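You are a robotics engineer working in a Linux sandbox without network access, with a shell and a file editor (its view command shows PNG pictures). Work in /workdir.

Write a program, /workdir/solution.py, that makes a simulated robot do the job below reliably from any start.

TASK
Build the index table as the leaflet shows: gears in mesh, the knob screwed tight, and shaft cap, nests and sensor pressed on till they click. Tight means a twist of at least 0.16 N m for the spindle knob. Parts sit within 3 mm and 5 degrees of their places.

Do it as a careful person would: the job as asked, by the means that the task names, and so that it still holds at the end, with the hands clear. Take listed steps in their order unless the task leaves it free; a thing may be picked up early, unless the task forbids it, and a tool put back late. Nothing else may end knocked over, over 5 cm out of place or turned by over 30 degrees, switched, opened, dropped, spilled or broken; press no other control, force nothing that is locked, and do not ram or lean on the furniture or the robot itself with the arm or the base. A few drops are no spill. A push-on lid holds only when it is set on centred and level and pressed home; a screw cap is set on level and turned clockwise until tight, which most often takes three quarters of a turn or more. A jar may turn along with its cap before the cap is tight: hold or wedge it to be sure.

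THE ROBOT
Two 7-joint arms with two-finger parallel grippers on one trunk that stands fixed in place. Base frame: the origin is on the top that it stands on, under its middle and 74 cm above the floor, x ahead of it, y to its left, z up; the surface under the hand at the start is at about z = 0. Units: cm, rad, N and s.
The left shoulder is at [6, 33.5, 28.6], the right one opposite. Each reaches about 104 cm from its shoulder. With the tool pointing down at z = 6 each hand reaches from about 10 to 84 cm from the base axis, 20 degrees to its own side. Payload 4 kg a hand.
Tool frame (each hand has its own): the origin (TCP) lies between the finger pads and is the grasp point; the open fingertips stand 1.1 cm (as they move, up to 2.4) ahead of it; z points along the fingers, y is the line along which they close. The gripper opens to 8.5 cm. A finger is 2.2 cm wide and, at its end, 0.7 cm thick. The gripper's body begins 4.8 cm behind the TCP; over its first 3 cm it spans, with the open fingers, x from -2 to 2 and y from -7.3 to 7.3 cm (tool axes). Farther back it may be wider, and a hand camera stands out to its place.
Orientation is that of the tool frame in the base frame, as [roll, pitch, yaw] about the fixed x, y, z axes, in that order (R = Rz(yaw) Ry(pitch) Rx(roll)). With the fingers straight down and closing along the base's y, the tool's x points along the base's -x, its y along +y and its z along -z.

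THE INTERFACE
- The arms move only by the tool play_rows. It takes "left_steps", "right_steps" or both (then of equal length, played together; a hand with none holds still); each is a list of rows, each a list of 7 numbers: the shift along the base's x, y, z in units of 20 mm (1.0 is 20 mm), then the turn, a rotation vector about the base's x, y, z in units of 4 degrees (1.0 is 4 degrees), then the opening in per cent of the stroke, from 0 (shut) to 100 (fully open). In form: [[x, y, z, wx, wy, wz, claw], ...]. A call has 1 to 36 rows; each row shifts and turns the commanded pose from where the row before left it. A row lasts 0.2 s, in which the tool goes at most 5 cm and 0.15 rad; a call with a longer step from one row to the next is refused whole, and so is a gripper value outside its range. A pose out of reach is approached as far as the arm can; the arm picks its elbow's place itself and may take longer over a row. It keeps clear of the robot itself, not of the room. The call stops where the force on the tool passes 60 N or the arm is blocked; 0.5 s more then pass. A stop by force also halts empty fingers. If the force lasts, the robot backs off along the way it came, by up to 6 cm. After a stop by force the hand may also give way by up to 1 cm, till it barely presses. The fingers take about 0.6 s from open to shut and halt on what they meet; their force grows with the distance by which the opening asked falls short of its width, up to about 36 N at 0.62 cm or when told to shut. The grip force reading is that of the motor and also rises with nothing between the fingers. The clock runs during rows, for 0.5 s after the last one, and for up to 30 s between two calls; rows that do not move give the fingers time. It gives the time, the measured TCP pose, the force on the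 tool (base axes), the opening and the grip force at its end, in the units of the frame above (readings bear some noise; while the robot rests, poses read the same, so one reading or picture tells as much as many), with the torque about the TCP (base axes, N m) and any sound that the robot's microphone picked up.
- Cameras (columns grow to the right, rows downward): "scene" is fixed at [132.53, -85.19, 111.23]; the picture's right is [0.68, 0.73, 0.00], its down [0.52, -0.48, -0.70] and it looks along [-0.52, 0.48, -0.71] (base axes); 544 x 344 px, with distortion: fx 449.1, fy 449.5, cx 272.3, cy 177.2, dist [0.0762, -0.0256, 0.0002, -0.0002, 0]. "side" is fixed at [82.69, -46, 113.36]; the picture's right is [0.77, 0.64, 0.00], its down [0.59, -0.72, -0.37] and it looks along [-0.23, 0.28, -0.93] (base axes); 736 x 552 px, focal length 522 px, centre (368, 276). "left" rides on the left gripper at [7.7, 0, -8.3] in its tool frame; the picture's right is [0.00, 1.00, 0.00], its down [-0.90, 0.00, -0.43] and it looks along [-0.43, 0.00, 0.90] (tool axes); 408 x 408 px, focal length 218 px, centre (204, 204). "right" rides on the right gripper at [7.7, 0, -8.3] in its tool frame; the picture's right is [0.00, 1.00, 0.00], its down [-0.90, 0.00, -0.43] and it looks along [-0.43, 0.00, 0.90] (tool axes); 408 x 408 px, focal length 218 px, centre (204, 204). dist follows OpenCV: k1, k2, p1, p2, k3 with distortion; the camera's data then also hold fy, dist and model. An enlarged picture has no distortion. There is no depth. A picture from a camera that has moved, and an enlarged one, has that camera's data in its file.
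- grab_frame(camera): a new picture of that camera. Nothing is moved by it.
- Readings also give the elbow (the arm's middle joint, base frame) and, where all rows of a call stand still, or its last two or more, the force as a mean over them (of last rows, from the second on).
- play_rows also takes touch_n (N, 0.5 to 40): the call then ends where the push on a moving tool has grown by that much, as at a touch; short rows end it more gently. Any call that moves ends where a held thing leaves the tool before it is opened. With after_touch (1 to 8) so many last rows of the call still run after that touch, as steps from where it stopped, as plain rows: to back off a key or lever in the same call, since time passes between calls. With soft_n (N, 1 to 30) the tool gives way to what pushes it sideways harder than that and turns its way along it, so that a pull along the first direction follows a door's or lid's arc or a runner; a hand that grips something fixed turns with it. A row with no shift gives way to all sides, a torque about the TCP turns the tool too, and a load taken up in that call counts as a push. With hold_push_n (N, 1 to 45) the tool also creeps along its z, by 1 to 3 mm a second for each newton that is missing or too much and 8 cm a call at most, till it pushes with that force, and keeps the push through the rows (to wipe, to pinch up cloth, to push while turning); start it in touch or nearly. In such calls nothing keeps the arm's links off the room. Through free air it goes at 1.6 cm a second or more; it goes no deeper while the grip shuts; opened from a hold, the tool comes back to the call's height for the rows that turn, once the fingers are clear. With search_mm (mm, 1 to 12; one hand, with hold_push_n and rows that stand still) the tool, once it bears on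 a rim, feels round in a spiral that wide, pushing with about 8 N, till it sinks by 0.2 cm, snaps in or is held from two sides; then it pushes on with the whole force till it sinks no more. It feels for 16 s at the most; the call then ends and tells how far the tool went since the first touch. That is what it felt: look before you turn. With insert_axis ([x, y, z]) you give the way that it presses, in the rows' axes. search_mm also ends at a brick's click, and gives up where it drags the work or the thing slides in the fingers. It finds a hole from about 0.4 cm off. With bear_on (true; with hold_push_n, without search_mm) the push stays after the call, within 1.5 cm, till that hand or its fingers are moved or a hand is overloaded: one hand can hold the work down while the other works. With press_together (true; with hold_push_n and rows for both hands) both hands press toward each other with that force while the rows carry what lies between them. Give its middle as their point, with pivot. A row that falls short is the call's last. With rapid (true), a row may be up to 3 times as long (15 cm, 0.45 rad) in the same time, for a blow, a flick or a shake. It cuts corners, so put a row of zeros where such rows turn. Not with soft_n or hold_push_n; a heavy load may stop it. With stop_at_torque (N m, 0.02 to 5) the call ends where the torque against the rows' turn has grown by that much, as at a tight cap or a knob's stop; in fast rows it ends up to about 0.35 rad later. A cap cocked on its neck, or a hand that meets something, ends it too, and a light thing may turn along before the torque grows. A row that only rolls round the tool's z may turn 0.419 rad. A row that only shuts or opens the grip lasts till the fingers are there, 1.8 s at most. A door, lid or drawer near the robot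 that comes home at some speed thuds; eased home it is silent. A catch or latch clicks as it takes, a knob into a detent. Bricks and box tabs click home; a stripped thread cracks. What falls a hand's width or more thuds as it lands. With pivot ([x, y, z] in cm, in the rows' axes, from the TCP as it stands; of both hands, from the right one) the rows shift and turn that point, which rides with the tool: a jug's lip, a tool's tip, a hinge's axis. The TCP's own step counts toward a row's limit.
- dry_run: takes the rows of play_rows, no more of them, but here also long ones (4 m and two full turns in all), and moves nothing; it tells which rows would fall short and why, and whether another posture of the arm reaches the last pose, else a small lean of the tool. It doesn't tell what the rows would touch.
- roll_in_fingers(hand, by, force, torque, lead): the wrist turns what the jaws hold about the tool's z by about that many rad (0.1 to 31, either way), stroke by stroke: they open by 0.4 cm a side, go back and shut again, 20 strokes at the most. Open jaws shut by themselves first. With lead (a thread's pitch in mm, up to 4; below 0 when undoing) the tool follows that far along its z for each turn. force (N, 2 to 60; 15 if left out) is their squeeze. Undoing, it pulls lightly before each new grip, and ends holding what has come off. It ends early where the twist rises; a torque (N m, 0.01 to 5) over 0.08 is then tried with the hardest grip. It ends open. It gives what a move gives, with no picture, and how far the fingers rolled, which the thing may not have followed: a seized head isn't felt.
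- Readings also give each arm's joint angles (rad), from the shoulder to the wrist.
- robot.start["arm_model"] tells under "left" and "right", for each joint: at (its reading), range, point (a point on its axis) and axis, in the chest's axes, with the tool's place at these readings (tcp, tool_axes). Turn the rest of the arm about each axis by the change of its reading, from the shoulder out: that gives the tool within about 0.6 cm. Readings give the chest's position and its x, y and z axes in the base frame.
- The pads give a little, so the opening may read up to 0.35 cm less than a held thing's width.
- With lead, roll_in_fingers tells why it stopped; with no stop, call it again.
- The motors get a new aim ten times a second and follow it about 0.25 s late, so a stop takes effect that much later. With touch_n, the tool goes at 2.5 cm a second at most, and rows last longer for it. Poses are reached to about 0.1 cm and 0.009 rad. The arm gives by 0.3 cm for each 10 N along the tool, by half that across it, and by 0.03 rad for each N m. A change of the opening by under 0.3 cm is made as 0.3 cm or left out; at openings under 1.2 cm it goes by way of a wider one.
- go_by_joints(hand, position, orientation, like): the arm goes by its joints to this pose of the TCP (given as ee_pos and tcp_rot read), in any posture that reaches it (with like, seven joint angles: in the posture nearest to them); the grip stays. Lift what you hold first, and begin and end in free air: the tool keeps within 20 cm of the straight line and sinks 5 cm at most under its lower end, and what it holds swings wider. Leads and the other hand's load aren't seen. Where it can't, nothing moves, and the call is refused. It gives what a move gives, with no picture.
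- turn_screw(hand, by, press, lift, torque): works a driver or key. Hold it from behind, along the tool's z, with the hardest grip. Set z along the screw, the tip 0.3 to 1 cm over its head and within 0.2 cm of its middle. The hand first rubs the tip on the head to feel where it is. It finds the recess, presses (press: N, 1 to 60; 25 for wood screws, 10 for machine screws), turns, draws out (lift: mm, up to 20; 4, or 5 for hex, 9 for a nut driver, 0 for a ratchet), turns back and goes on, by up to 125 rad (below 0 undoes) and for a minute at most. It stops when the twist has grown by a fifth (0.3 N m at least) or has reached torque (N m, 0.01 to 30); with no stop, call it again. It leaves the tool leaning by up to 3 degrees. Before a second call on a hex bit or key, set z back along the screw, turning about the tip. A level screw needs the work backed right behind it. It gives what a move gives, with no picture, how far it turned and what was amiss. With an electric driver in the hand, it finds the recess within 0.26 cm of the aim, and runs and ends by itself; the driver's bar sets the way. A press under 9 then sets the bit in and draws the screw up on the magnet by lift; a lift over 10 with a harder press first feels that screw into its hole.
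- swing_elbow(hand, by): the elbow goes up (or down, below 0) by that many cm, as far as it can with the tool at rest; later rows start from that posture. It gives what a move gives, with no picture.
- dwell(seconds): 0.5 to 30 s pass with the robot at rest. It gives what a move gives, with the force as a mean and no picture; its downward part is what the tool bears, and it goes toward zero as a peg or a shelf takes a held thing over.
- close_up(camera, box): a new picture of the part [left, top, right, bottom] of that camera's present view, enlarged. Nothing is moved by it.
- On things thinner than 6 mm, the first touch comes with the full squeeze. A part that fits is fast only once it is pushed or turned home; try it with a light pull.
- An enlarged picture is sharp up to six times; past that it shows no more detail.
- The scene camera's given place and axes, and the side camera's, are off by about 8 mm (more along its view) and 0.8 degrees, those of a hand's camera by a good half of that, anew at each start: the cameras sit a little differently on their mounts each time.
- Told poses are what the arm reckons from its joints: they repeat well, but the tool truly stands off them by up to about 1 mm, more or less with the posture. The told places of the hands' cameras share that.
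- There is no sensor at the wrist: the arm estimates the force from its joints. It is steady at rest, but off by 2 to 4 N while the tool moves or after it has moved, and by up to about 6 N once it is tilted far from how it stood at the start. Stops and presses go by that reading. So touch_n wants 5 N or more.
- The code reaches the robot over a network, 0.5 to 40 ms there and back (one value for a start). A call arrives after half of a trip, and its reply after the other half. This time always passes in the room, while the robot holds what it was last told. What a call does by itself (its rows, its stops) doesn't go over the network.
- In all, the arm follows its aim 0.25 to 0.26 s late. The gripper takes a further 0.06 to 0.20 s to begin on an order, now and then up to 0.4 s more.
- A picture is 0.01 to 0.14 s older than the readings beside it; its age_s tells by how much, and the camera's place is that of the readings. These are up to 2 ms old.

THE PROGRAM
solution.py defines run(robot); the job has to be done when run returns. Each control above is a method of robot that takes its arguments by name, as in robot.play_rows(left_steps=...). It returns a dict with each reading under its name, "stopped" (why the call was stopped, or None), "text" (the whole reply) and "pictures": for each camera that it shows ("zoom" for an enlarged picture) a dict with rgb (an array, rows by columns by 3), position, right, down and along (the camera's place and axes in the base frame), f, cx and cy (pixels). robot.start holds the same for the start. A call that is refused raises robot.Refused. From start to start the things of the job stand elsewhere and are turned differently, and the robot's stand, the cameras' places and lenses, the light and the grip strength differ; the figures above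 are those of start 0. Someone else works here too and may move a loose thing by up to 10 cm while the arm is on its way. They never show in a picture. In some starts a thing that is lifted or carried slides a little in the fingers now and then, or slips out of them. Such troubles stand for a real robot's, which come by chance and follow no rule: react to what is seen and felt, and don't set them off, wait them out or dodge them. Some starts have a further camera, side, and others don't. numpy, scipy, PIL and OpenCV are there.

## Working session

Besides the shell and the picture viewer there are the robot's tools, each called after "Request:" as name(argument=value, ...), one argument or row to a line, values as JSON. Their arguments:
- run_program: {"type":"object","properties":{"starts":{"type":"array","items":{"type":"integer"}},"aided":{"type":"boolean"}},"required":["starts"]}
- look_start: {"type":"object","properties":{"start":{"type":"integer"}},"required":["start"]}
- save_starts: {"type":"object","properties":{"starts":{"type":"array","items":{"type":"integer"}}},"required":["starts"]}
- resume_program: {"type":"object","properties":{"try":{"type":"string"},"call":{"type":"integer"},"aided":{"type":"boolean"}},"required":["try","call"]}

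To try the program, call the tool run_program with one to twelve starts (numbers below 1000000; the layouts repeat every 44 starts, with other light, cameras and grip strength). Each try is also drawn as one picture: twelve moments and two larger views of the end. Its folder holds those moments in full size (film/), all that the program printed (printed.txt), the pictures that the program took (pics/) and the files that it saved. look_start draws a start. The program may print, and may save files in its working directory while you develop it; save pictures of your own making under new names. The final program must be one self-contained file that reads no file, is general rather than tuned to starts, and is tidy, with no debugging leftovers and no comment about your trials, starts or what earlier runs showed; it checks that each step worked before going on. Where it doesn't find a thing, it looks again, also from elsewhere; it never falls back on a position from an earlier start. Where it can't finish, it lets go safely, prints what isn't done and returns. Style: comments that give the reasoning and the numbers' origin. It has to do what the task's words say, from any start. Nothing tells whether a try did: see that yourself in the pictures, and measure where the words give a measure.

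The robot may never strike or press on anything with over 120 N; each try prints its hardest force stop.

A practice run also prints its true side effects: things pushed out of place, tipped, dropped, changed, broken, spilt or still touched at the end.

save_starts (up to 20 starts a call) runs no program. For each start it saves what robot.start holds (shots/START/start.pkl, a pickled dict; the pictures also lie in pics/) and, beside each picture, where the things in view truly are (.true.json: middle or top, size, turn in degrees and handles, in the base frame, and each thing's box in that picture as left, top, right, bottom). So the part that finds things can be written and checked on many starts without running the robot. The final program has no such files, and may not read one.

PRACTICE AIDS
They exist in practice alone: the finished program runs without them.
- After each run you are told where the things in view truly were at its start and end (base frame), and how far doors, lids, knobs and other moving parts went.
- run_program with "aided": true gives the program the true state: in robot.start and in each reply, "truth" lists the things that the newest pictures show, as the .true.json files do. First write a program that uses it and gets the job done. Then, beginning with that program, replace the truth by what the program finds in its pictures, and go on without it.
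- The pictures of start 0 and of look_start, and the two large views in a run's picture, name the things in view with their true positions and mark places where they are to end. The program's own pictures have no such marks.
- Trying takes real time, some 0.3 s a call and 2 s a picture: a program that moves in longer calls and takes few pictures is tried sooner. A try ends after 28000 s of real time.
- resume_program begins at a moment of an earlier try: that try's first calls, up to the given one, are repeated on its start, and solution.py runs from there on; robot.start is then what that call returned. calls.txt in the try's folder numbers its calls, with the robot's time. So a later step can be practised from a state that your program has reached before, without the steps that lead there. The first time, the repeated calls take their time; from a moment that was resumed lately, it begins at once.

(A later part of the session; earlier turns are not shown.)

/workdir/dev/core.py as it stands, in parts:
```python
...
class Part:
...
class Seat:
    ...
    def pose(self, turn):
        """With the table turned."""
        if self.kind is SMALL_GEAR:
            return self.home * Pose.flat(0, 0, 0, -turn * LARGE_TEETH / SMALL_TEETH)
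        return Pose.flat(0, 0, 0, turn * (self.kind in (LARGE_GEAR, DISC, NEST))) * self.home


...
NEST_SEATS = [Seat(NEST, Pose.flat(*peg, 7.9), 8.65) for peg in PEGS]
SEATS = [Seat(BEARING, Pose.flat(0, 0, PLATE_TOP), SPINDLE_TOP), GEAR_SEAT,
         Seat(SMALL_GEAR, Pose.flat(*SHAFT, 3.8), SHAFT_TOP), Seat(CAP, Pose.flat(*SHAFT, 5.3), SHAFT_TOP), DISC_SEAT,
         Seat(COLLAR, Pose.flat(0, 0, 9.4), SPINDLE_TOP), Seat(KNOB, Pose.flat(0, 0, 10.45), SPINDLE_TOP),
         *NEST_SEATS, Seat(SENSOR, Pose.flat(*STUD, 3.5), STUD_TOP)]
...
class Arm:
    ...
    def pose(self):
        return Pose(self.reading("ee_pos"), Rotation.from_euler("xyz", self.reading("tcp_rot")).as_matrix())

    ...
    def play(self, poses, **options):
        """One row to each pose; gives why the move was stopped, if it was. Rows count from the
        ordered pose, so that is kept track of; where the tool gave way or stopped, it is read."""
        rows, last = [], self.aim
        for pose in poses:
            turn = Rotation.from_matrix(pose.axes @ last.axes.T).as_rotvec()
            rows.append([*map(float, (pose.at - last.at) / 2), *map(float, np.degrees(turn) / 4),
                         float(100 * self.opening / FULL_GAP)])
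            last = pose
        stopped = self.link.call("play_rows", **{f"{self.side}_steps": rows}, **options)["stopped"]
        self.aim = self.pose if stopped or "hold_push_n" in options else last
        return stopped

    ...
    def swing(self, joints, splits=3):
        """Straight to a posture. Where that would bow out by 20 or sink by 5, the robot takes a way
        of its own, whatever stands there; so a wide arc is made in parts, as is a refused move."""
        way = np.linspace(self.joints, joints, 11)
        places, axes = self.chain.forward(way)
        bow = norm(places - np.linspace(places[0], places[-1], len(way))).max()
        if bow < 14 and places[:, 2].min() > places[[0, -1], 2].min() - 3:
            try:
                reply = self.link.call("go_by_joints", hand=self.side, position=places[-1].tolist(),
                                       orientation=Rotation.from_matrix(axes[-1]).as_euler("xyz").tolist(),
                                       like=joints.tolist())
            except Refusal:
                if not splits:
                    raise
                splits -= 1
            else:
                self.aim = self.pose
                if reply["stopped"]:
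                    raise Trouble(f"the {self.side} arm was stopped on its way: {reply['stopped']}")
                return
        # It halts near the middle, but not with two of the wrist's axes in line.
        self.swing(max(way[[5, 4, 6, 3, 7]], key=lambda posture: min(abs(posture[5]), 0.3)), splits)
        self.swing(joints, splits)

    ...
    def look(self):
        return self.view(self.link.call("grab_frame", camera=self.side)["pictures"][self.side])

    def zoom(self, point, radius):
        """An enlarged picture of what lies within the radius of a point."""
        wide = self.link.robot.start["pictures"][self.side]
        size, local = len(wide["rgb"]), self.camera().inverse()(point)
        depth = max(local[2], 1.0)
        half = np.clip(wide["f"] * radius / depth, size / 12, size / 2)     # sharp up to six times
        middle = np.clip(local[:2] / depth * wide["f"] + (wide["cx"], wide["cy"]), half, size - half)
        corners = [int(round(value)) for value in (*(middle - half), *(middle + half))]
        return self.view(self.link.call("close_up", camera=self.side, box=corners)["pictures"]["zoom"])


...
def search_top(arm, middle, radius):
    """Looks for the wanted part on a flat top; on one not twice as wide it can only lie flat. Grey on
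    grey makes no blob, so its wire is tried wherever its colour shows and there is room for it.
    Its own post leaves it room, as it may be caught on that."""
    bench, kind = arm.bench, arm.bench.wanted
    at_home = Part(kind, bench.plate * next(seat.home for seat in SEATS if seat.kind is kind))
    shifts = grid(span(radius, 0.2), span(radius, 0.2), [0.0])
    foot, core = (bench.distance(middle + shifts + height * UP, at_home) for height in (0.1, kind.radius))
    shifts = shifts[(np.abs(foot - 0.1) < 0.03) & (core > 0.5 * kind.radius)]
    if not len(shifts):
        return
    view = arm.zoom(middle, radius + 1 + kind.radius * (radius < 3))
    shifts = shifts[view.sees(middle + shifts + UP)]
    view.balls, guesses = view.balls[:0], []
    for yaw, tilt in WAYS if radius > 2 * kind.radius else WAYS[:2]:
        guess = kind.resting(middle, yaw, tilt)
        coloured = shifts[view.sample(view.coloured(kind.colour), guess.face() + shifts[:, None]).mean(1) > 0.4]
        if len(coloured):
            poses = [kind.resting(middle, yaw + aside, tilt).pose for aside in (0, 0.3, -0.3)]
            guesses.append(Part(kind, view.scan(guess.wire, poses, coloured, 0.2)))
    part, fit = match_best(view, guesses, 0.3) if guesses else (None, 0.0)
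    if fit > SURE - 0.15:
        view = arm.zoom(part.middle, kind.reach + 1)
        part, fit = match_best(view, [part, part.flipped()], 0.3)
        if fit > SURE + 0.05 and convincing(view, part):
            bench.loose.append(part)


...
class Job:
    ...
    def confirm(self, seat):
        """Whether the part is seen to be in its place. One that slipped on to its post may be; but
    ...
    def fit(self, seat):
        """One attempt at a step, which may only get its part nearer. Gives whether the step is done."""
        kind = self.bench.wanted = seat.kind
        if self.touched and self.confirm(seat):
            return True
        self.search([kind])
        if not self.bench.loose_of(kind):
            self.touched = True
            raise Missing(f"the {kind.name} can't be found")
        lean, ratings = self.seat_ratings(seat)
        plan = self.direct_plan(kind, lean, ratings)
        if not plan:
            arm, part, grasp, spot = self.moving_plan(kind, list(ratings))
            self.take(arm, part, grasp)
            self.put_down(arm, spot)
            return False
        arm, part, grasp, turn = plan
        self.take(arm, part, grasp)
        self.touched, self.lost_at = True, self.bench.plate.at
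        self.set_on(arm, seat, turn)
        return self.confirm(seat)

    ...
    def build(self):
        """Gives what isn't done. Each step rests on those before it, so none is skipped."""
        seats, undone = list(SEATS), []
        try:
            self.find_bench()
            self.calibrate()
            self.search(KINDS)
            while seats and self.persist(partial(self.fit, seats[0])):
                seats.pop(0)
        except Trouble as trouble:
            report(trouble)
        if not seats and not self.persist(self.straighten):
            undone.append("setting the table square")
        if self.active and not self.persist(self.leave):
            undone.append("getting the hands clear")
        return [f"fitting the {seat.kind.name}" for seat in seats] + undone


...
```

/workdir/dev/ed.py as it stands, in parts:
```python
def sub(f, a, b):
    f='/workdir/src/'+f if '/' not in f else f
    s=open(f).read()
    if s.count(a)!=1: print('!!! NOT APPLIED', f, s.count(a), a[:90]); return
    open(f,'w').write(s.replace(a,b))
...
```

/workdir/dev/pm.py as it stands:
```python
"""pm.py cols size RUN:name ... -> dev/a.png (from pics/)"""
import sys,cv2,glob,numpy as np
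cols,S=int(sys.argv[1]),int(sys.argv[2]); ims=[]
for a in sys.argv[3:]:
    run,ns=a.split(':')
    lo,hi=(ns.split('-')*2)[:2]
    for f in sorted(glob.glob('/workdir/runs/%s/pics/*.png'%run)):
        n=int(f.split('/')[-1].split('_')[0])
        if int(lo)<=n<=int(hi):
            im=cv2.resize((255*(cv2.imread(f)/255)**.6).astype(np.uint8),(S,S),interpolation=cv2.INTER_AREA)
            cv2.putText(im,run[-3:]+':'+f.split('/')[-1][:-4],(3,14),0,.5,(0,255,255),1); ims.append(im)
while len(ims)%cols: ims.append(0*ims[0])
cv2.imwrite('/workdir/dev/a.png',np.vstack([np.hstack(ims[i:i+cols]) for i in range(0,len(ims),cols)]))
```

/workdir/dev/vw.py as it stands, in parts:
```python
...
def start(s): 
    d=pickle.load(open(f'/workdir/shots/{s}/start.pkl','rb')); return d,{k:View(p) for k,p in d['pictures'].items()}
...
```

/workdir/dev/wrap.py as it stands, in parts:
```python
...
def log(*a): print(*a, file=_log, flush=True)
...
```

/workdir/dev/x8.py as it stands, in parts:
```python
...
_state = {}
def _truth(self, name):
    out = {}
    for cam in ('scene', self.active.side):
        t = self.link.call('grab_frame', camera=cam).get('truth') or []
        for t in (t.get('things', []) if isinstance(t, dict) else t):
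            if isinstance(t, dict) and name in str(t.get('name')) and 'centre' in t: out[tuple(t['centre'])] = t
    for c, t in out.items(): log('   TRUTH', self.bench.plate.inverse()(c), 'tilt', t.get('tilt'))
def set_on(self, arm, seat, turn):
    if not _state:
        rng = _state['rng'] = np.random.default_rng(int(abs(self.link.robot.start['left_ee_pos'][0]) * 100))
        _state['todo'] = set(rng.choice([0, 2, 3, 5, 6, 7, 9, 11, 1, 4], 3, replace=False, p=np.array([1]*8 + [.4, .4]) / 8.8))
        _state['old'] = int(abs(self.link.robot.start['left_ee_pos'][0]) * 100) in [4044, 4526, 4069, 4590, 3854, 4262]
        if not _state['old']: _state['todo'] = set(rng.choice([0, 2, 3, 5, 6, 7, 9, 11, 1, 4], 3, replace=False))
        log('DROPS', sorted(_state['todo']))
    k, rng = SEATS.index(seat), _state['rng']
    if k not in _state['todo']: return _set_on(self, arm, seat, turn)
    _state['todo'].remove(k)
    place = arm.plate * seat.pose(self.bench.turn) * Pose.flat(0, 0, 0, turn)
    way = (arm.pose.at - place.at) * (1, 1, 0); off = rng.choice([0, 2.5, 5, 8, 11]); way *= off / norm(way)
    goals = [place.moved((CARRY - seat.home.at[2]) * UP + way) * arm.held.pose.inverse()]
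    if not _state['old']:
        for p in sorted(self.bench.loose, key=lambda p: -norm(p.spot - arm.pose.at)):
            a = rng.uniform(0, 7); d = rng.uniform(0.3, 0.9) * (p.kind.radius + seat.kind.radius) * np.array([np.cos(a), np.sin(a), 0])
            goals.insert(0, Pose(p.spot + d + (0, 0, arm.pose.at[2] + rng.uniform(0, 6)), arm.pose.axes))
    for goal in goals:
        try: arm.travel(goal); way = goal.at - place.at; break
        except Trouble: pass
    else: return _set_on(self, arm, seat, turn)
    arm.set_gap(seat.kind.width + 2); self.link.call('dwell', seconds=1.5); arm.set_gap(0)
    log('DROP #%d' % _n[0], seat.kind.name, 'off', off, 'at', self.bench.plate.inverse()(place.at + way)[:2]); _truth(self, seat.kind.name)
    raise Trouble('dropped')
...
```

Request:
run_program(
  starts=[269,270,271,272,273,274,275,276,277,278,279,280],
)

```text
start 269: the program ran to its end; ended at 838 s after 350 calls; force stops 0; side effects: none; picture: runs/036_start269/film.png
truly, at the start (base frame, cm): bearing middle [0.3, -20.9, 0.5], turned 120.0 degrees; large gear middle [29.7, -25.0, 2.6], turned -57.0 degrees; small gear middle [8.4, 13.4, 0.7], turned -80.0 degrees; index disc middle [32.5, 47.1, 1.2], turned -5.0 degrees; collar middle [27.0, -7.0, 0.5], turned 94.0 degrees; shaft cap middle [3.1, 9.3, 0.7], turned 51.0 degrees; spindle knob middle [10.2, 6.3, 1.0], turned 75.0 degrees; position sensor middle [19.4, -6.2, 2.3], turned -80.0 degrees; workpiece nest middle [15.8, 33.0, 0.9], turned 3.0 degrees; workpiece nest middle [40.9, 27.0, 0.9], turned -108.0 degrees; workpiece nest middle [33.6, 33.2, 0.9], turned 96.0 degrees; workpiece nest middle [15.4, 52.2, 0.9], turned 149.0 degrees; leaflet middle [55.5, 12.4,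 13.3], turned -92.0 degrees
truly, at the end (base frame, cm): bearing middle [24.0, 17.0, 3.5], turned -8.0 degrees; large gear middle [24.0, 17.0, 6.6], turned -1.0 degrees; small gear middle [24.0, 9.7, 4.5], turned -39.0 degrees; index disc middle [24.1, 17.0, 8.2], turned -91.0 degrees; collar middle [24.0, 17.0, 9.8], turned 120.0 degrees; shaft cap middle [24.0, 9.7, 6.0], turned 29.0 degrees; spindle knob middle [24.0, 17.0, 11.5], turned 60.0 degrees; position sensor middle [18.0, 24.5, 5.9], turned 170.0 degrees; workpiece nest middle [18.8, 17.1, 8.7], turned -147.0 degrees; workpiece nest middle [24.0, 11.7, 8.7], turned -72.0 degrees; workpiece nest middle [29.4, 16.9, 8.7], turned 5.0 degrees; workpiece nest middle [24.2, 22.3, 8.7], turned 56.0 degrees
Note: the nest didn't get down to the bench.
The index table is built.

start 270: the program ran to its end; ended at 866 s after 386 calls; force stops 0; side effects: none; picture: runs/036_start270/film.png
truly, at the start (base frame, cm): bearing middle [70.1, -19.2, 0.5], turned -29.0 degrees; large gear middle [97.0, 5.6, 2.6], turned -39.0 degrees; small gear middle [73.9, -2.4, 0.7], turned -128.0 degrees; index disc middle [33.0, 1.3, 1.2], turned -21.0 degrees; collar middle [71.8, 4.4, 0.5], turned 139.0 degrees; shaft cap middle [98.6, -17.9, 0.7], turned 46.0 degrees; spindle knob middle [53.0, -22.8, 1.0], turned -95.0 degrees; position sensor middle [80.7, 4.5, 2.3], turned -133.0 degrees; workpiece nest middle [44.2, -24.3, 0.9], turned 45.0 degrees; workpiece nest middle [30.6, -20.3, 0.9], turned 54.0 degrees; workpiece nest middle [13.1, -14.4, 0.9], turned 25.0 degrees; workpiece nest middle [18.4, 8.7, 0.9], turned -90.0 degrees; leaflet middle [46.8, 24.5, 13.3], turned 5.0 degrees
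truly, at the end (base frame, cm): bearing middle [53.0, -6.0, 3.5], turned 2.0 degrees; large gear middle [53.0, -6.0, 6.6], turned 3.0 degrees; small gear middle [60.3, -6.0, 4.5], turned -140.0 degrees; index disc middle [53.0, -6.0, 8.2], turned 0.0 degrees; collar middle [53.0, -6.0, 9.8], turned 117.0 degrees; shaft cap middle [60.3, -6.0, 6.0], turned 32.0 degrees; spindle knob middle [53.0, -6.0, 11.5], turned -79.0 degrees; position sensor middle [45.5, -12.0, 5.9], turned -149.0 degrees; workpiece nest middle [58.3, -6.0, 8.7], turned 59.0 degrees; workpiece nest middle [53.0, -0.7, 8.7], turned 80.0 degrees; workpiece nest middle [47.7, -6.0, 8.7], turned 59.0 degrees; workpiece nest middle [53.1, -11.3, 8.7], turned -85.0 degrees; leaflet middle [46.8, 24.5, 13.3], turned 5.0 degrees
The index table is built.

start 271: the program ran to its end; ended at 831 s after 333 calls; force stops 0; side effects: none; picture: runs/036_start271/film.png
truly, at the start (base frame, cm): bearing middle [2.8, -14.5, 0.5], turned -116.0 degrees; large gear middle [28.1, -16.3, 2.6], turned 92.0 degrees; small gear middle [31.0, 3.2, 0.7], turned 98.0 degrees; index disc middle [55.7, 40.0, 1.2], turned 53.0 degrees; collar middle [19.8, 24.8, 0.5], turned 26.0 degrees; shaft cap middle [14.7, 14.8, 0.7], turned 11.0 degrees; spindle knob middle [19.6, 10.2, 1.0], turned 158.0 degrees; position sensor middle [8.2, -6.2, 2.3], turned -133.0 degrees; workpiece nest middle [47.1, 17.5, 0.9], turned -146.0 degrees; workpiece nest middle [70.1, 45.5, 0.9], turned 14.0 degrees; workpiece nest middle [37.6, 47.8, 0.9], turned 130.0 degrees; workpiece nest middle [28.8, 39.3, 0.9], turned 61.0 degrees; leaflet middle [54.5, 1.4, 13.3], turned -136.0 degrees
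truly, at the end (base frame, cm): bearing middle [36.1, 23.4, 3.5], turned -3.0 degrees; large gear middle [36.0, 23.3, 6.6], turned 137.0 degrees; small gear middle [30.9, 18.1, 4.5], turned -143.0 degrees; index disc middle [36.0, 23.4, 8.2], turned 45.0 degrees; collar middle [36.0, 23.4, 9.8], turned 109.0 degrees; shaft cap middle [30.9, 18.2, 6.0], turned -19.0 degrees; spindle knob middle [36.1, 23.3, 11.5], turned 144.0 degrees; position sensor middle [37.1, 32.9, 5.9], turned 9.0 degrees; workpiece nest middle [32.3, 19.6, 8.7], turned -44.0 degrees; workpiece nest middle [39.8, 19.6, 8.7], turned -16.0 degrees; workpiece nest middle [39.8, 27.1, 8.7], turned 114.0 degrees; workpiece nest middle [32.3, 27.1, 8.7], turned 41.0 degrees
The index table is built.

start 272: the program ran to its end; ended at 730 s after 309 calls; force stops 0; side effects: none; picture: runs/036_start272/film.png
truly, at the start (base frame, cm): bearing middle [20.0, -23.6, 0.5], turned 108.0 degrees; large gear middle [42.2, -14.8, 2.6], turned 17.0 degrees; small gear middle [7.1, 5.3, 0.7], turned -86.0 degrees; index disc middle [38.8, 43.7, 1.2], turned -85.0 degrees; collar middle [30.8, -15.2, 0.5], turned -24.0 degrees; shaft cap middle [36.6, -2.0, 0.7], turned -86.0 degrees; spindle knob middle [44.3, 24.6, 1.0], turned -34.0 degrees; position sensor middle [21.7, -7.3, 2.3], turned 139.0 degrees; workpiece nest middle [26.1, 2.8, 0.9], turned -56.0 degrees; workpiece nest middle [20.5, 57.8, 0.9], turned 80.0 degrees; workpiece nest middle [23.6, 39.9, 0.9], turned 163.0 degrees; workpiece nest middle [19.3, 69.2, 0.9], turned -140.0 degrees; leaflet middle [59.8, 19.8, 13.3], turned -90.0 degrees
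truly, at the end (base frame, cm): bearing middle [29.1, 22.0, 3.5], turned 139.0 degrees; large gear middle [29.0, 22.0, 6.6], turned -2.0 degrees; small gear middle [29.0, 14.7, 4.5], turned -109.0 degrees; index disc middle [29.0, 22.0, 8.2], turned -90.0 degrees; collar middle [29.0, 22.0, 9.8], turned 21.0 degrees; shaft cap middle [29.0, 14.7, 6.0], turned -71.0 degrees; spindle knob middle [29.0, 22.0, 11.5], turned -7.0 degrees; position sensor middle [23.0, 29.5, 5.9], turned -162.0 degrees; workpiece nest middle [34.3, 22.0, 8.7], turned 11.0 degrees; workpiece nest middle [29.0, 27.3, 8.7], turned -32.0 degrees; workpiece nest middle [23.7, 22.0, 8.7], turned -172.0 degrees; workpiece nest middle [29.0, 16.7, 8.7], turned 97.0 degrees
The index table is built.

start 273: the program ran to its end; ended at 965 s after 398 calls; force stops 0; side effects: none; picture: runs/036_start273/film.png
truly, at the start (base frame, cm): bearing middle [44.3, 18.3, 0.5], turned 3.0 degrees; large gear middle [37.5, -19.4, 2.6], turned -143.0 degrees; small gear middle [14.4, -0.9, 0.7], turned -163.0 degrees; index disc middle [38.0, 44.1, 1.2], turned -81.0 degrees; collar middle [16.8, -13.6, 0.5], turned 112.0 degrees; shaft cap middle [10.2, -21.9, 0.7], turned 142.0 degrees; spindle knob middle [41.5, 3.5, 1.0], turned -23.0 degrees; position sensor middle [32.7, -38.0, 2.3], turned -118.0 degrees; workpiece nest middle [30.1, 60.1, 0.9], turned 72.0 degrees; workpiece nest middle [43.7, 29.5, 0.9], turned -93.0 degrees; workpiece nest middle [15.7, 29.4, 0.9], turned -3.0 degrees; workpiece nest middle [19.1, 36.3, 0.9], turned -150.0 degrees; leaflet middle [60.1, 15.6, 13.3], turned -91.0 degrees
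truly, at the end (base frame, cm): bearing middle [29.0, 16.9, 3.5], turned 15.0 degrees; large gear middle [29.0, 17.0, 6.6], turned -90.0 degrees; small gear middle [29.0, 9.6, 4.5], turned 117.0 degrees; index disc middle [29.0, 16.9, 8.2], turned -90.0 degrees; collar middle [29.0, 17.0, 9.8], turned 152.0 degrees; shaft cap middle [29.0, 9.7, 6.0], turned 27.0 degrees; spindle knob middle [29.0, 17.0, 11.5], turned -141.0 degrees; position sensor middle [23.0, 24.5, 5.9], turned 127.0 degrees; workpiece nest middle [34.3, 16.9, 8.7], turned -11.0 degrees; workpiece nest middle [29.0, 11.6, 8.7], turned -133.0 degrees; workpiece nest middle [23.7, 17.0, 8.7], turned 64.0 degrees; workpiece nest middle [29.1, 22.2, 8.7], turned -145.0 degrees
Note: the large gear has to be taken another way.
Note: the right arm was stopped on its way: stopped (right hand): the held thing left the tool; the commanded pose is now the measured one.
Note: the position sensor has to be taken another way.
The index table is built.

start 274: the program ran to its end; ended at 794 s after 347 calls; force stops 0; side effects: none; picture: runs/036_start274/film.png
truly, at the start (base frame, cm): bearing middle [67.0, -26.4, 0.5], turned 107.0 degrees; large gear middle [88.5, -4.0, 2.6], turned -141.0 degrees; small gear middle [73.9, -8.4, 0.7], turned -163.0 degrees; index disc middle [21.4, 2.6, 1.2], turned -179.0 degrees; collar middle [52.1, -24.8, 0.5], turned -81.0 degrees; shaft cap middle [84.7, -18.7, 0.7], turned -127.0 degrees; spindle knob middle [38.0, 9.5, 1.0], turned -52.0 degrees; position sensor middle [80.3, 7.8, 2.3], turned -29.0 degrees; workpiece nest middle [53.3, 8.2, 0.9], turned 123.0 degrees; workpiece nest middle [7.2, -13.0, 0.9], turned 98.0 degrees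; workpiece nest middle [16.7, -21.9, 0.9], turned 43.0 degrees; workpiece nest middle [25.0, -13.2, 0.9], turned 82.0 degrees; leaflet middle [57.8, 25.8, 13.3], turned -5.0 degrees
truly, at the end (base frame, cm): bearing middle [53.0, -6.0, 3.5], turned 136.0 degrees; large gear middle [53.0, -6.0, 6.6], turned -88.0 degrees; small gear middle [60.4, -6.0, 4.5], turned 169.0 degrees; index disc middle [53.0, -5.9, 8.2], turned 180.0 degrees; collar middle [53.0, -6.0, 9.8], turned -62.0 degrees; shaft cap middle [60.3, -6.0, 6.0], turned -109.0 degrees; spindle knob middle [53.0, -6.0, 11.5], turned -72.0 degrees; position sensor middle [45.5, -12.0, 5.9], turned -44.0 degrees; workpiece nest middle [53.0, -11.2, 8.7], turned 106.0 degrees; workpiece nest middle [53.1, -0.6, 8.7], turned 115.0 degrees; workpiece nest middle [47.7, -5.9, 8.7], turned 56.0 degrees; workpiece nest middle [58.3, -6.0, 8.7], turned 58.0 degrees; leaflet middle [57.8, 25.8, 13.3], turned -5.0 degrees
Note: the shaft cap isn't where it was.
The index table is built.

start 275: the program ran to its end; ended at 838 s after 377 calls; force stops 0; side effects: none; picture: runs/036_start275/film.png
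truly, at the start (base frame, cm): bearing middle [79.1, -27.4, 0.5], turned 120.0 degrees; large gear middle [68.6, 2.6, 2.6], turned 35.0 degrees; small gear middle [82.2, -2.7, 0.7], turned -42.0 degrees; index disc middle [21.8, 3.4, 1.2], turned -93.0 degrees; collar middle [80.2, -10.4, 0.5], turned -130.0 degrees; shaft cap middle [48.8, -20.3, 0.7], turned -110.0 degrees; spindle knob middle [57.6, -21.1, 1.0], turned -58.0 degrees; position sensor middle [93.4, -5.0, 2.3], turned -121.0 degrees; workpiece nest middle [40.3, -21.8, 0.9], turned 37.0 degrees; workpiece nest middle [33.6, -19.7, 0.9], turned 89.0 degrees; workpiece nest middle [11.7, 18.0, 0.9], turned 111.0 degrees; workpiece nest middle [10.5, -13.0, 0.9], turned -15.0 degrees; leaflet middle [44.7, 25.0, 13.3], turned 1.0 degrees
truly, at the end (base frame, cm): bearing middle [43.0, -6.0, 3.5], turned 151.0 degrees; large gear middle [43.0, -6.0, 6.6], turned 1.0 degrees; small gear middle [50.3, -6.0, 4.5], turned -57.0 degrees; index disc middle [43.1, -5.9, 8.2], turned -90.0 degrees; collar middle [43.0, -6.0, 9.8], turned -153.0 degrees; shaft cap middle [50.3, -6.0, 6.0], turned -133.0 degrees; spindle knob middle [43.0, -6.0, 11.5], turned -64.0 degrees; position sensor middle [35.5, -12.0, 5.9], turned -134.0 degrees; workpiece nest middle [48.4, -5.9, 8.7], turned 105.0 degrees; workpiece nest middle [43.1, -0.6, 8.7], turned 61.0 degrees; workpiece nest middle [43.1, -11.2, 8.7], turned 131.0 degrees; workpiece nest middle [37.8, -6.0, 8.7], turned 27.0 degrees; leaflet middle [44.7, 25.0, 13.3], turned 1.0 degrees
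Note: the right hand was stopped on its way up.
Note: the right arm was stopped on its way: stopped (right hand): the held thing left the tool; the commanded pose is now the measured one.
Note: the right arm was stopped on its way: stopped (right hand): the held thing left the tool; the commanded pose is now the measured one.
The index table is built.

start 276: the program ran to its end; ended at 802 s after 337 calls; force stops 0; side effects: none; picture: runs/036_start276/film.png
truly, at the start (base frame, cm): bearing middle [42.0, 36.3, 0.5], turned 96.0 degrees; large gear middle [49.1, -12.0, 2.6], turned 74.0 degrees; small gear middle [14.3, -9.1, 0.7], turned 75.0 degrees; index disc middle [36.4, 52.9, 1.2], turned -87.0 degrees; collar middle [24.8, -21.2, 0.5], turned -143.0 degrees; shaft cap middle [37.2, 4.3, 0.7], turned -143.0 degrees; spindle knob middle [30.2, 7.2, 1.0], turned -40.0 degrees; position sensor middle [23.4, -14.0, 2.3], turned 110.0 degrees; workpiece nest middle [7.6, 41.9, 0.9], turned 134.0 degrees; workpiece nest middle [15.6, 68.2, 0.9], turned 121.0 degrees; workpiece nest middle [16.0, 50.8, 0.9], turned 97.0 degrees; workpiece nest middle [25.4, 66.2, 0.9], turned 81.0 degrees; leaflet middle [60.4, 25.3, 13.3], turned -90.0 degrees
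truly, at the end (base frame, cm): bearing middle [29.0, 27.0, 3.5], turned 21.0 degrees; large gear middle [29.0, 27.0, 6.6], turned 90.0 degrees; small gear middle [29.0, 19.7, 4.5], turned 63.0 degrees; index disc middle [29.1, 26.9, 8.2], turned -90.0 degrees; collar middle [29.0, 27.0, 9.8], turned -90.0 degrees; shaft cap middle [29.0, 19.7, 6.0], turned -129.0 degrees; spindle knob middle [29.0, 27.0, 11.5], turned 15.0 degrees; position sensor middle [23.0, 34.5, 5.9], turned 103.0 degrees; workpiece nest middle [23.8, 26.9, 8.7], turned 32.0 degrees; workpiece nest middle [34.4, 26.9, 8.7], turned 30.0 degrees; workpiece nest middle [29.1, 32.2, 8.7], turned -62.0 degrees; workpiece nest middle [29.1, 21.6, 8.7], turned -31.0 degrees
Note: the large gear has to be taken another way.
Note: the fingers didn't get the nest.
The index table is built.

start 277: the program ran to its end; ended at 960 s after 408 calls; force stops 0; side effects: none; picture: runs/036_start277/film.png
truly, at the start (base frame, cm): bearing middle [8.6, 20.3, 0.5], turned -49.0 degrees; large gear middle [37.6, -19.2, 2.6], turned -48.0 degrees; small gear middle [8.9, -0.8, 0.7], turned -12.0 degrees; index disc middle [33.2, 45.6, 1.2], turned -11.0 degrees; collar middle [38.6, 21.6, 0.5], turned -168.0 degrees; shaft cap middle [10.9, -20.6, 0.7], turned 72.0 degrees; spindle knob middle [40.3, 6.8, 1.0], turned 122.0 degrees; position sensor middle [11.3, 11.8, 2.3], turned 141.0 degrees; workpiece nest middle [20.0, 42.7, 0.9], turned 22.0 degrees; workpiece nest middle [38.3, 31.2, 0.9], turned 3.0 degrees; workpiece nest middle [24.7, 62.2, 0.9], turned -80.0 degrees; workpiece nest middle [0.4, 48.4, 0.9], turned 150.0 degrees; leaflet middle [55.1, 12.7, 13.3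], turned -90.0 degrees
truly, at the end (base frame, cm): bearing middle [24.0, 22.0, 3.5], turned 65.0 degrees; large gear middle [24.0, 22.0, 6.6], turned -1.0 degrees; small gear middle [24.0, 14.6, 4.5], turned -137.0 degrees; index disc middle [24.0, 21.9, 8.2], turned -89.0 degrees; collar middle [24.0, 22.0, 9.8], turned -146.0 degrees; shaft cap middle [24.0, 14.7, 6.0], turned 14.0 degrees; spindle knob middle [24.0, 22.0, 11.5], turned -124.0 degrees; position sensor middle [18.0, 29.5, 5.9], turned -77.0 degrees; workpiece nest middle [23.9, 27.2, 8.7], turned 23.0 degrees; workpiece nest middle [29.3, 22.0, 8.7], turned -19.0 degrees; workpiece nest middle [24.0, 16.6, 8.7], turned 167.0 degrees; workpiece nest middle [18.7, 21.9, 8.7], turned 37.0 degrees
Note: the fingers didn't get the nest.
The index table is built.

start 278: the program ran to its end; ended at 935 s after 387 calls; force stops 0; side effects: none; picture: runs/036_start278/film.png
truly, at the start (base frame, cm): bearing middle [17.8, 2.7, 0.5], turned 15.0 degrees; large gear middle [26.0, -12.2, 2.6], turned -59.0 degrees; small gear middle [8.5, 5.7, 0.7], turned 162.0 degrees; index disc middle [35.4, 44.5, 1.2], turned 145.0 degrees; collar middle [31.3, 0.1, 0.5], turned 154.0 degrees; shaft cap middle [9.8, -8.3, 0.7], turned 7.0 degrees; spindle knob middle [42.7, 6.6, 1.0], turned -68.0 degrees; position sensor middle [10.9, -23.3, 2.3], turned -6.0 degrees; workpiece nest middle [13.9, 40.4, 0.9], turned -149.0 degrees; workpiece nest middle [10.9, 62.2, 0.9], turned 65.0 degrees; workpiece nest middle [15.4, 47.8, 0.9], turned -156.0 degrees; workpiece nest middle [18.9, 62.3, 0.9], turned -74.0 degrees; leaflet middle [59.3, 17.4, 13.3], turned -91.0 degrees
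truly, at the end (base frame, cm): bearing middle [29.0, 22.0, 3.5], turned 22.0 degrees; large gear middle [29.0, 22.0, 6.6], turned 0.0 degrees; small gear middle [29.0, 14.6, 4.5], turned -145.0 degrees; index disc middle [29.1, 22.0, 8.2], turned 90.0 degrees; collar middle [29.0, 22.0, 9.8], turned -174.0 degrees; shaft cap middle [29.0, 14.7, 6.0], turned 60.0 degrees; spindle knob middle [29.0, 22.0, 11.5], turned -25.0 degrees; position sensor middle [23.0, 29.5, 5.9], turned -44.0 degrees; workpiece nest middle [23.8, 22.0, 8.7], turned 121.0 degrees; workpiece nest middle [34.4, 21.9, 8.7], turned -38.0 degrees; workpiece nest middle [44.1, 60.9, 2.0], turned -120.0 degrees; workpiece nest middle [29.1, 27.3, 8.7], turned -168.0 degrees
Note: the fingers didn't get the small gear.
Note: the right hand was stopped on its way up.
Note: the right arm was stopped on its way: stopped (right hand): the held thing left the tool; the commanded pose is now the measured one.
Note: the nest didn't get down to the bench.
The index table is built.

start 279: the program ran to its end; ended at 827 s after 364 calls; force stops 0; side effects: none; picture: runs/036_start279/film.png
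truly, at the start (base frame, cm): bearing middle [73.5, -23.1, 0.5], turned -72.0 degrees; large gear middle [94.2, -14.8, 2.6], turned -85.0 degrees; small gear middle [74.4, 0.1, 0.7], turned -62.0 degrees; index disc middle [29.4, -3.4, 1.2], turned 178.0 degrees; collar middle [49.2, 4.3, 0.5], turned -97.0 degrees; shaft cap middle [76.8, -6.7, 0.7], turned -130.0 degrees; spindle knob middle [51.7, -20.6, 1.0], turned -76.0 degrees; position sensor middle [67.2, 2.9, 2.3], turned 152.0 degrees; workpiece nest middle [40.9, -26.2, 0.9], turned -76.0 degrees; workpiece nest middle [39.2, 9.5, 0.9], turned -42.0 degrees; workpiece nest middle [11.3, -5.6, 0.9], turned 146.0 degrees; workpiece nest middle [28.8, -23.8, 0.9], turned -146.0 degrees; leaflet middle [56.3, 24.6, 13.3], turned -2.0 degrees
truly, at the end (base frame, cm): bearing middle [52.9, -6.0, 3.5], turned -50.0 degrees; large gear middle [53.0, -6.0, 6.6], turned -91.0 degrees; small gear middle [60.4, -6.0, 4.5], turned -54.0 degrees; index disc middle [53.0, -6.0, 8.2], turned 179.0 degrees; collar middle [53.0, -6.0, 9.8], turned -165.0 degrees; shaft cap middle [60.3, -6.0, 6.0], turned -123.0 degrees; spindle knob middle [53.0, -6.0, 11.5], turned -96.0 degrees; position sensor middle [45.5, -12.0, 5.9], turned 159.0 degrees; workpiece nest middle [58.3, -6.1, 8.7], turned -52.0 degrees; workpiece nest middle [47.7, -6.0, 8.7], turned -28.0 degrees; workpiece nest middle [52.9, -11.3, 8.7], turned 160.0 degrees; workpiece nest middle [53.0, -0.7, 8.7], turned -130.0 degrees; leaflet middle [56.3, 24.6, 13.3], turned -2.0 degrees
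Note: the fingers didn't get the bearing.
Note: the left arm was stopped on its way: stopped (left hand): the held thing left the tool; the commanded pose is now the measured one.
The index table is built.

start 280: the program ran to its end; ended at 815 s after 354 calls; force stops 0; side effects: none; picture: runs/036_start280/film.png
truly, at the start (base frame, cm): bearing middle [4.8, 21.4, 0.5], turned 17.0 degrees; large gear middle [15.1, -8.4, 2.6], turned -58.0 degrees; small gear middle [15.3, 26.7, 0.7], turned 117.0 degrees; index disc middle [67.3, 40.7, 1.2], turned -19.0 degrees; collar middle [52.1, 17.4, 0.5], turned -134.0 degrees; shaft cap middle [27.8, 9.6, 0.7], turned 96.0 degrees; spindle knob middle [23.1, 4.4, 1.0], turned -106.0 degrees; position sensor middle [34.5, 7.3, 2.3], turned 179.0 degrees; workpiece nest middle [25.8, 40.7, 0.9], turned 140.0 degrees; workpiece nest middle [37.9, 48.6, 0.9], turned -14.0 degrees; workpiece nest middle [43.1, 42.1, 0.9], turned -60.0 degrees; workpiece nest middle [48.5, 52.2, 0.9], turned -154.0 degrees; leaflet middle [53.3, -3.6, 13.3], turned -133.0 degrees
truly, at the end (base frame, cm): bearing middle [36.1, 23.3, 3.5], turned -72.0 degrees; large gear middle [36.1, 23.3, 6.6], turned -47.0 degrees; small gear middle [30.8, 18.2, 4.5], turned 151.0 degrees; index disc middle [36.1, 23.3, 8.2], turned -45.0 degrees; collar middle [36.0, 23.3, 9.8], turned -132.0 degrees; shaft cap middle [30.9, 18.2, 6.0], turned 96.0 degrees; spindle knob middle [36.1, 23.3, 11.5], turned -58.0 degrees; position sensor middle [37.1, 32.9, 5.9], turned -19.0 degrees; workpiece nest middle [32.3, 27.0, 8.7], turned -166.0 degrees; workpiece nest middle [39.8, 27.1, 8.7], turned -24.0 degrees; workpiece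 nest middle [39.9, 19.6, 8.7], turned -45.0 degrees; workpiece nest middle [32.4, 19.5, 8.7], turned -169.0 degrees
Note: the fingers didn't get the bearing.
Note: the nest has to be taken another way.
The index table is built.
```

```bash
cd /workdir && tail -135 runs/036_start278/calls.txt | awk '{printf "%s:%s ",$1,$4}' | sed 's/go_by_joints/J/g; s/play_rows/p/g; s/close_up/Z/g; s/grab_frame/G/g'; echo; ls runs/036_start278/pics/*.png | tail -48 | xargs -n1 basename | tr '\n' ' '; cd dev; lo=$(ls ../runs/036_start278/pics/*.png | tail -48 | head -1 | xargs basename | cut -d_ -f1); python pm.py 8 195 036_start278:$lo-999
```

```text
253:Z 254:Z 255:p 256:J 257:G 258:Z 259:p 260:p 261:p 262:J 263:p 264:dwell 265:p 266:p 267:G 268:J 269:G 270:Z 271:Z 272:Z 273:Z 274:J 275:p 276:J 277:J 278:G 279:Z 280:p 281:p 282:p 283:J 284:Z 285:p 286:Z 287:p 288:p 289:p 290:p 291:p 292:p 293:p 294:Z 295:Z 296:J 297:J 298:p 299:J 300:G 301:Z 302:p 303:p 304:p 305:J 306:J 307:p 308:p 309:p 310:p 311:J 312:J 313:p 314:J 315:J 316:G 317:Z 318:p 319:p 320:p 321:J 322:Z 323:p 324:Z 325:p 326:p 327:p 328:p 329:p 330:p 331:p 332:Z 333:Z 334:J 335:J 336:p 337:J 338:J 339:G 340:Z 341:p 342:p 343:p 344:J 345:J 346:p 347:p 348:p 349:p 350:J 351:J 352:p 353:J 354:J 355:G 356:Z 357:p 358:p 359:p 360:J 361:J 362:p 363:Z 364:p 365:p 366:p 367:p 368:p 369:p 370:p 371:Z 372:Z 373:J 374:J 375:Z 376:Z 377:p 378:J 379:p 380:p 381:p 382:p 383:p 384:p 385:Z 386:J 387:J 
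237_zoom.png 248_zoom.png 249_zoom.png 252_left.png 253_zoom.png 259_zoom.png 261_zoom.png 269_zoom.png 270_zoom.png 273_left.png 274_zoom.png 275_zoom.png 280_zoom.png 282_zoom.png 290_zoom.png 291_zoom.png 294_left.png 295_zoom.png 304_left.png 306_left.png 307_zoom.png 308_zoom.png 310_zoom.png 311_zoom.png 316_right.png 317_zoom.png 323_zoom.png 325_zoom.png 333_zoom.png 334_zoom.png 339_left.png 340_zoom.png 356_right.png 357_zoom.png 362_zoom.png 365_zoom.png 373_zoom.png 374_zoom.png 381_left.png 382_zoom.png 397_right.png 398_zoom.png 406_zoom.png 414_zoom.png 415_zoom.png 418_zoom.png 419_zoom.png 429_zoom.png 
```

View /workdir/dev/a.png

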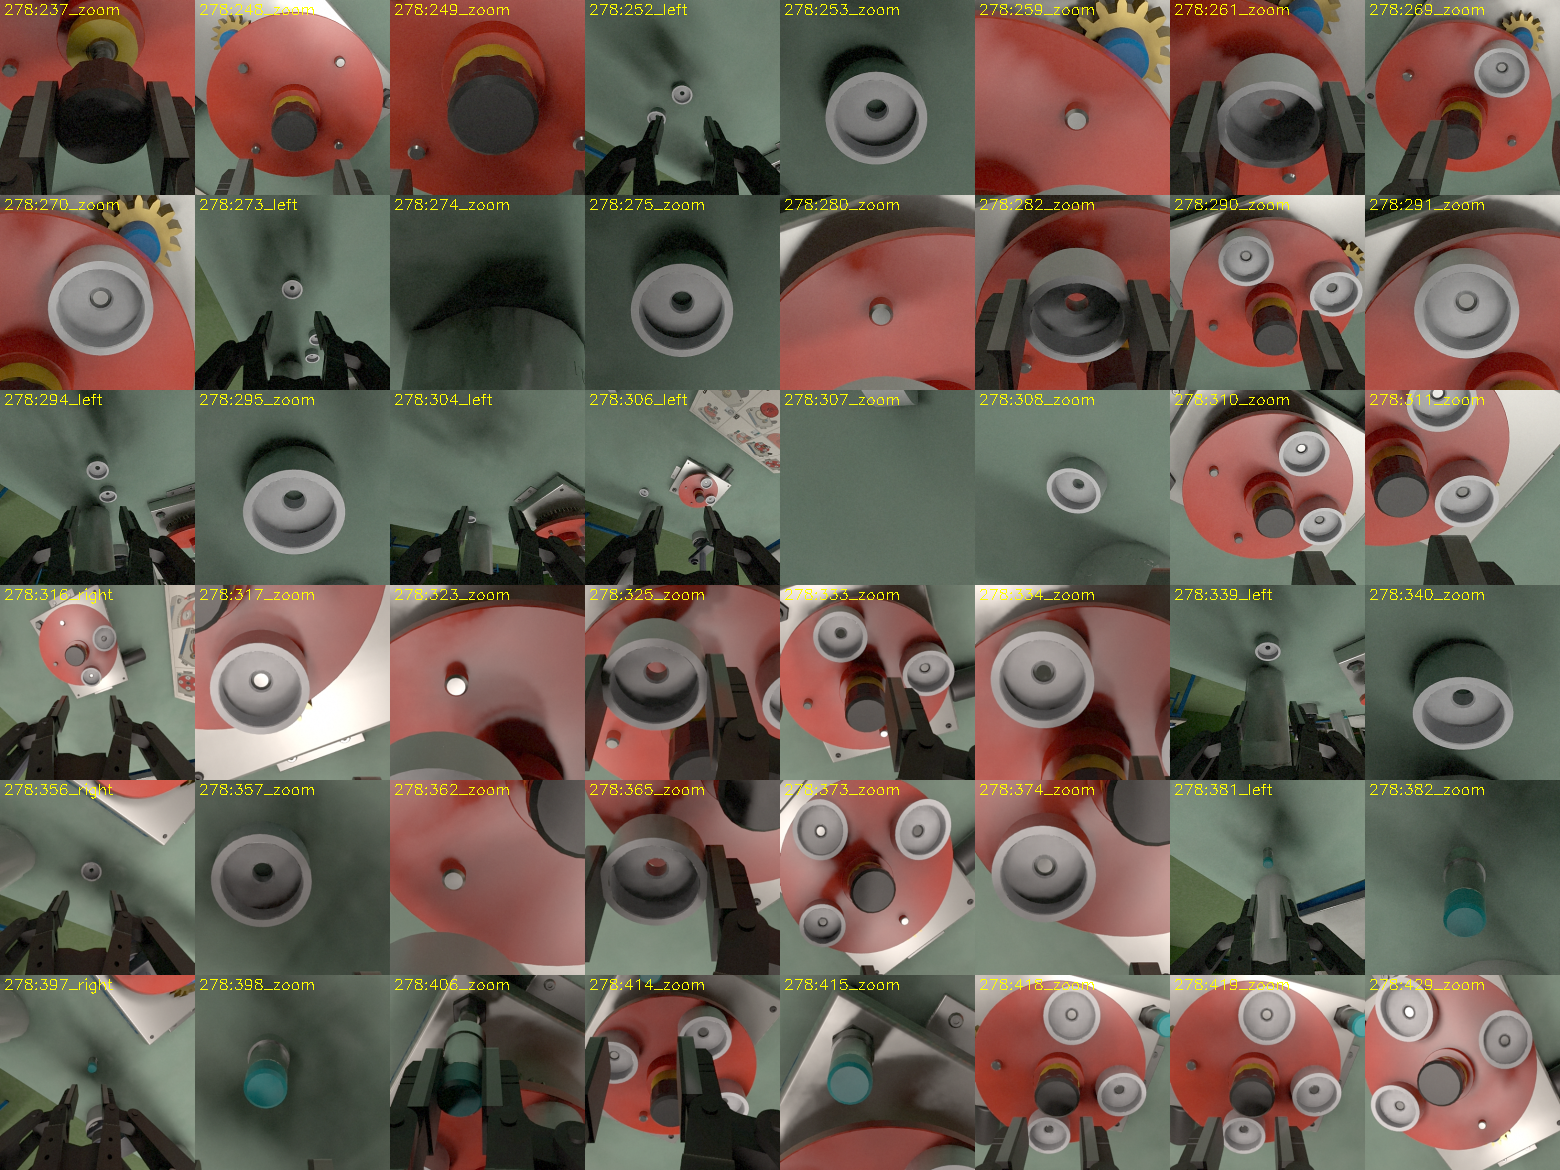

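```bash
cd /workdir && PYTHONPATH=dev python - <<'E'
from ed import *
sub('50_look.py','''    at_home = Part(kind, bench.plate * next(seat.home for seat in SEATS if seat.kind is kind))
''','''    at_home = Part(kind, bench.plate * next(seat for seat in SEATS if seat not in bench.filled).pose(bench.turn))
''')
f='60_job.py'
sub(f,'        if self.touched and self.confirm(seat):','        if (self.touched or seat in self.bench.filled) and self.confirm(seat):')
sub(f,'''        """Gives what isn't done. Each step rests on those before it, so none is skipped."""
        seats, undone = list(SEATS), []''','''        """Gives what isn't done. Each step rests on those before it, so none is skipped. The nests
        are alike and one could be counted twice, so they are gone through again once all are on."""
        seats, undone = SEATS[:-1] + NEST_SEATS + SEATS[-1:], []''')
sub(f,'''        return [f"fitting the {seat.kind.name}" for seat in seats] + undone''','''        done = [seat for seat in self.bench.filled if seat not in seats[:1]] if self.bench else []
        return [f"fitting the {seat.kind.name}" for seat in SEATS if seat not in done] + undone''')
E
python - <<'E'
s=open('/workdir/dev/x8.py').read()
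s=s.replace("_state['todo'] = set(rng.choice([0, 2, 3, 5, 6, 7, 9, 11, 1, 4], 3, replace=False))","_state['todo'] = set(rng.choice([8, 9, 10], 2, replace=False))").replace("; _truth(self, seat.kind.name)","").replace("if not _state['old']:\n        for p","if False:\n        for p").replace("rng.choice([0, 2.5, 5, 8, 11])","rng.choice([5, 8, 11, 15])")
s+='''
_fit3, _sk = Job.fit, []
def fit(self, seat):
    seed = int(abs(self.link.robot.start['left_ee_pos'][0]) * 100)
    if seed % 2 and not _sk and SEATS.index(seat) == 7 + seed % 3:
        _sk.append(1); log('SKIPPED', SEATS.index(seat)); self.bench.filled.append(seat); return True
    return _fit3(self, seat)
Job.fit = fit
'''
open('/workdir/dev/x12.py','w').write(s)
E
dev/build.sh dev/wrap.py dev/x12.py && python dev/undef.py dev/core.py | tail -3
```

```text
unused globals ['run']
unused methods []
long []
```

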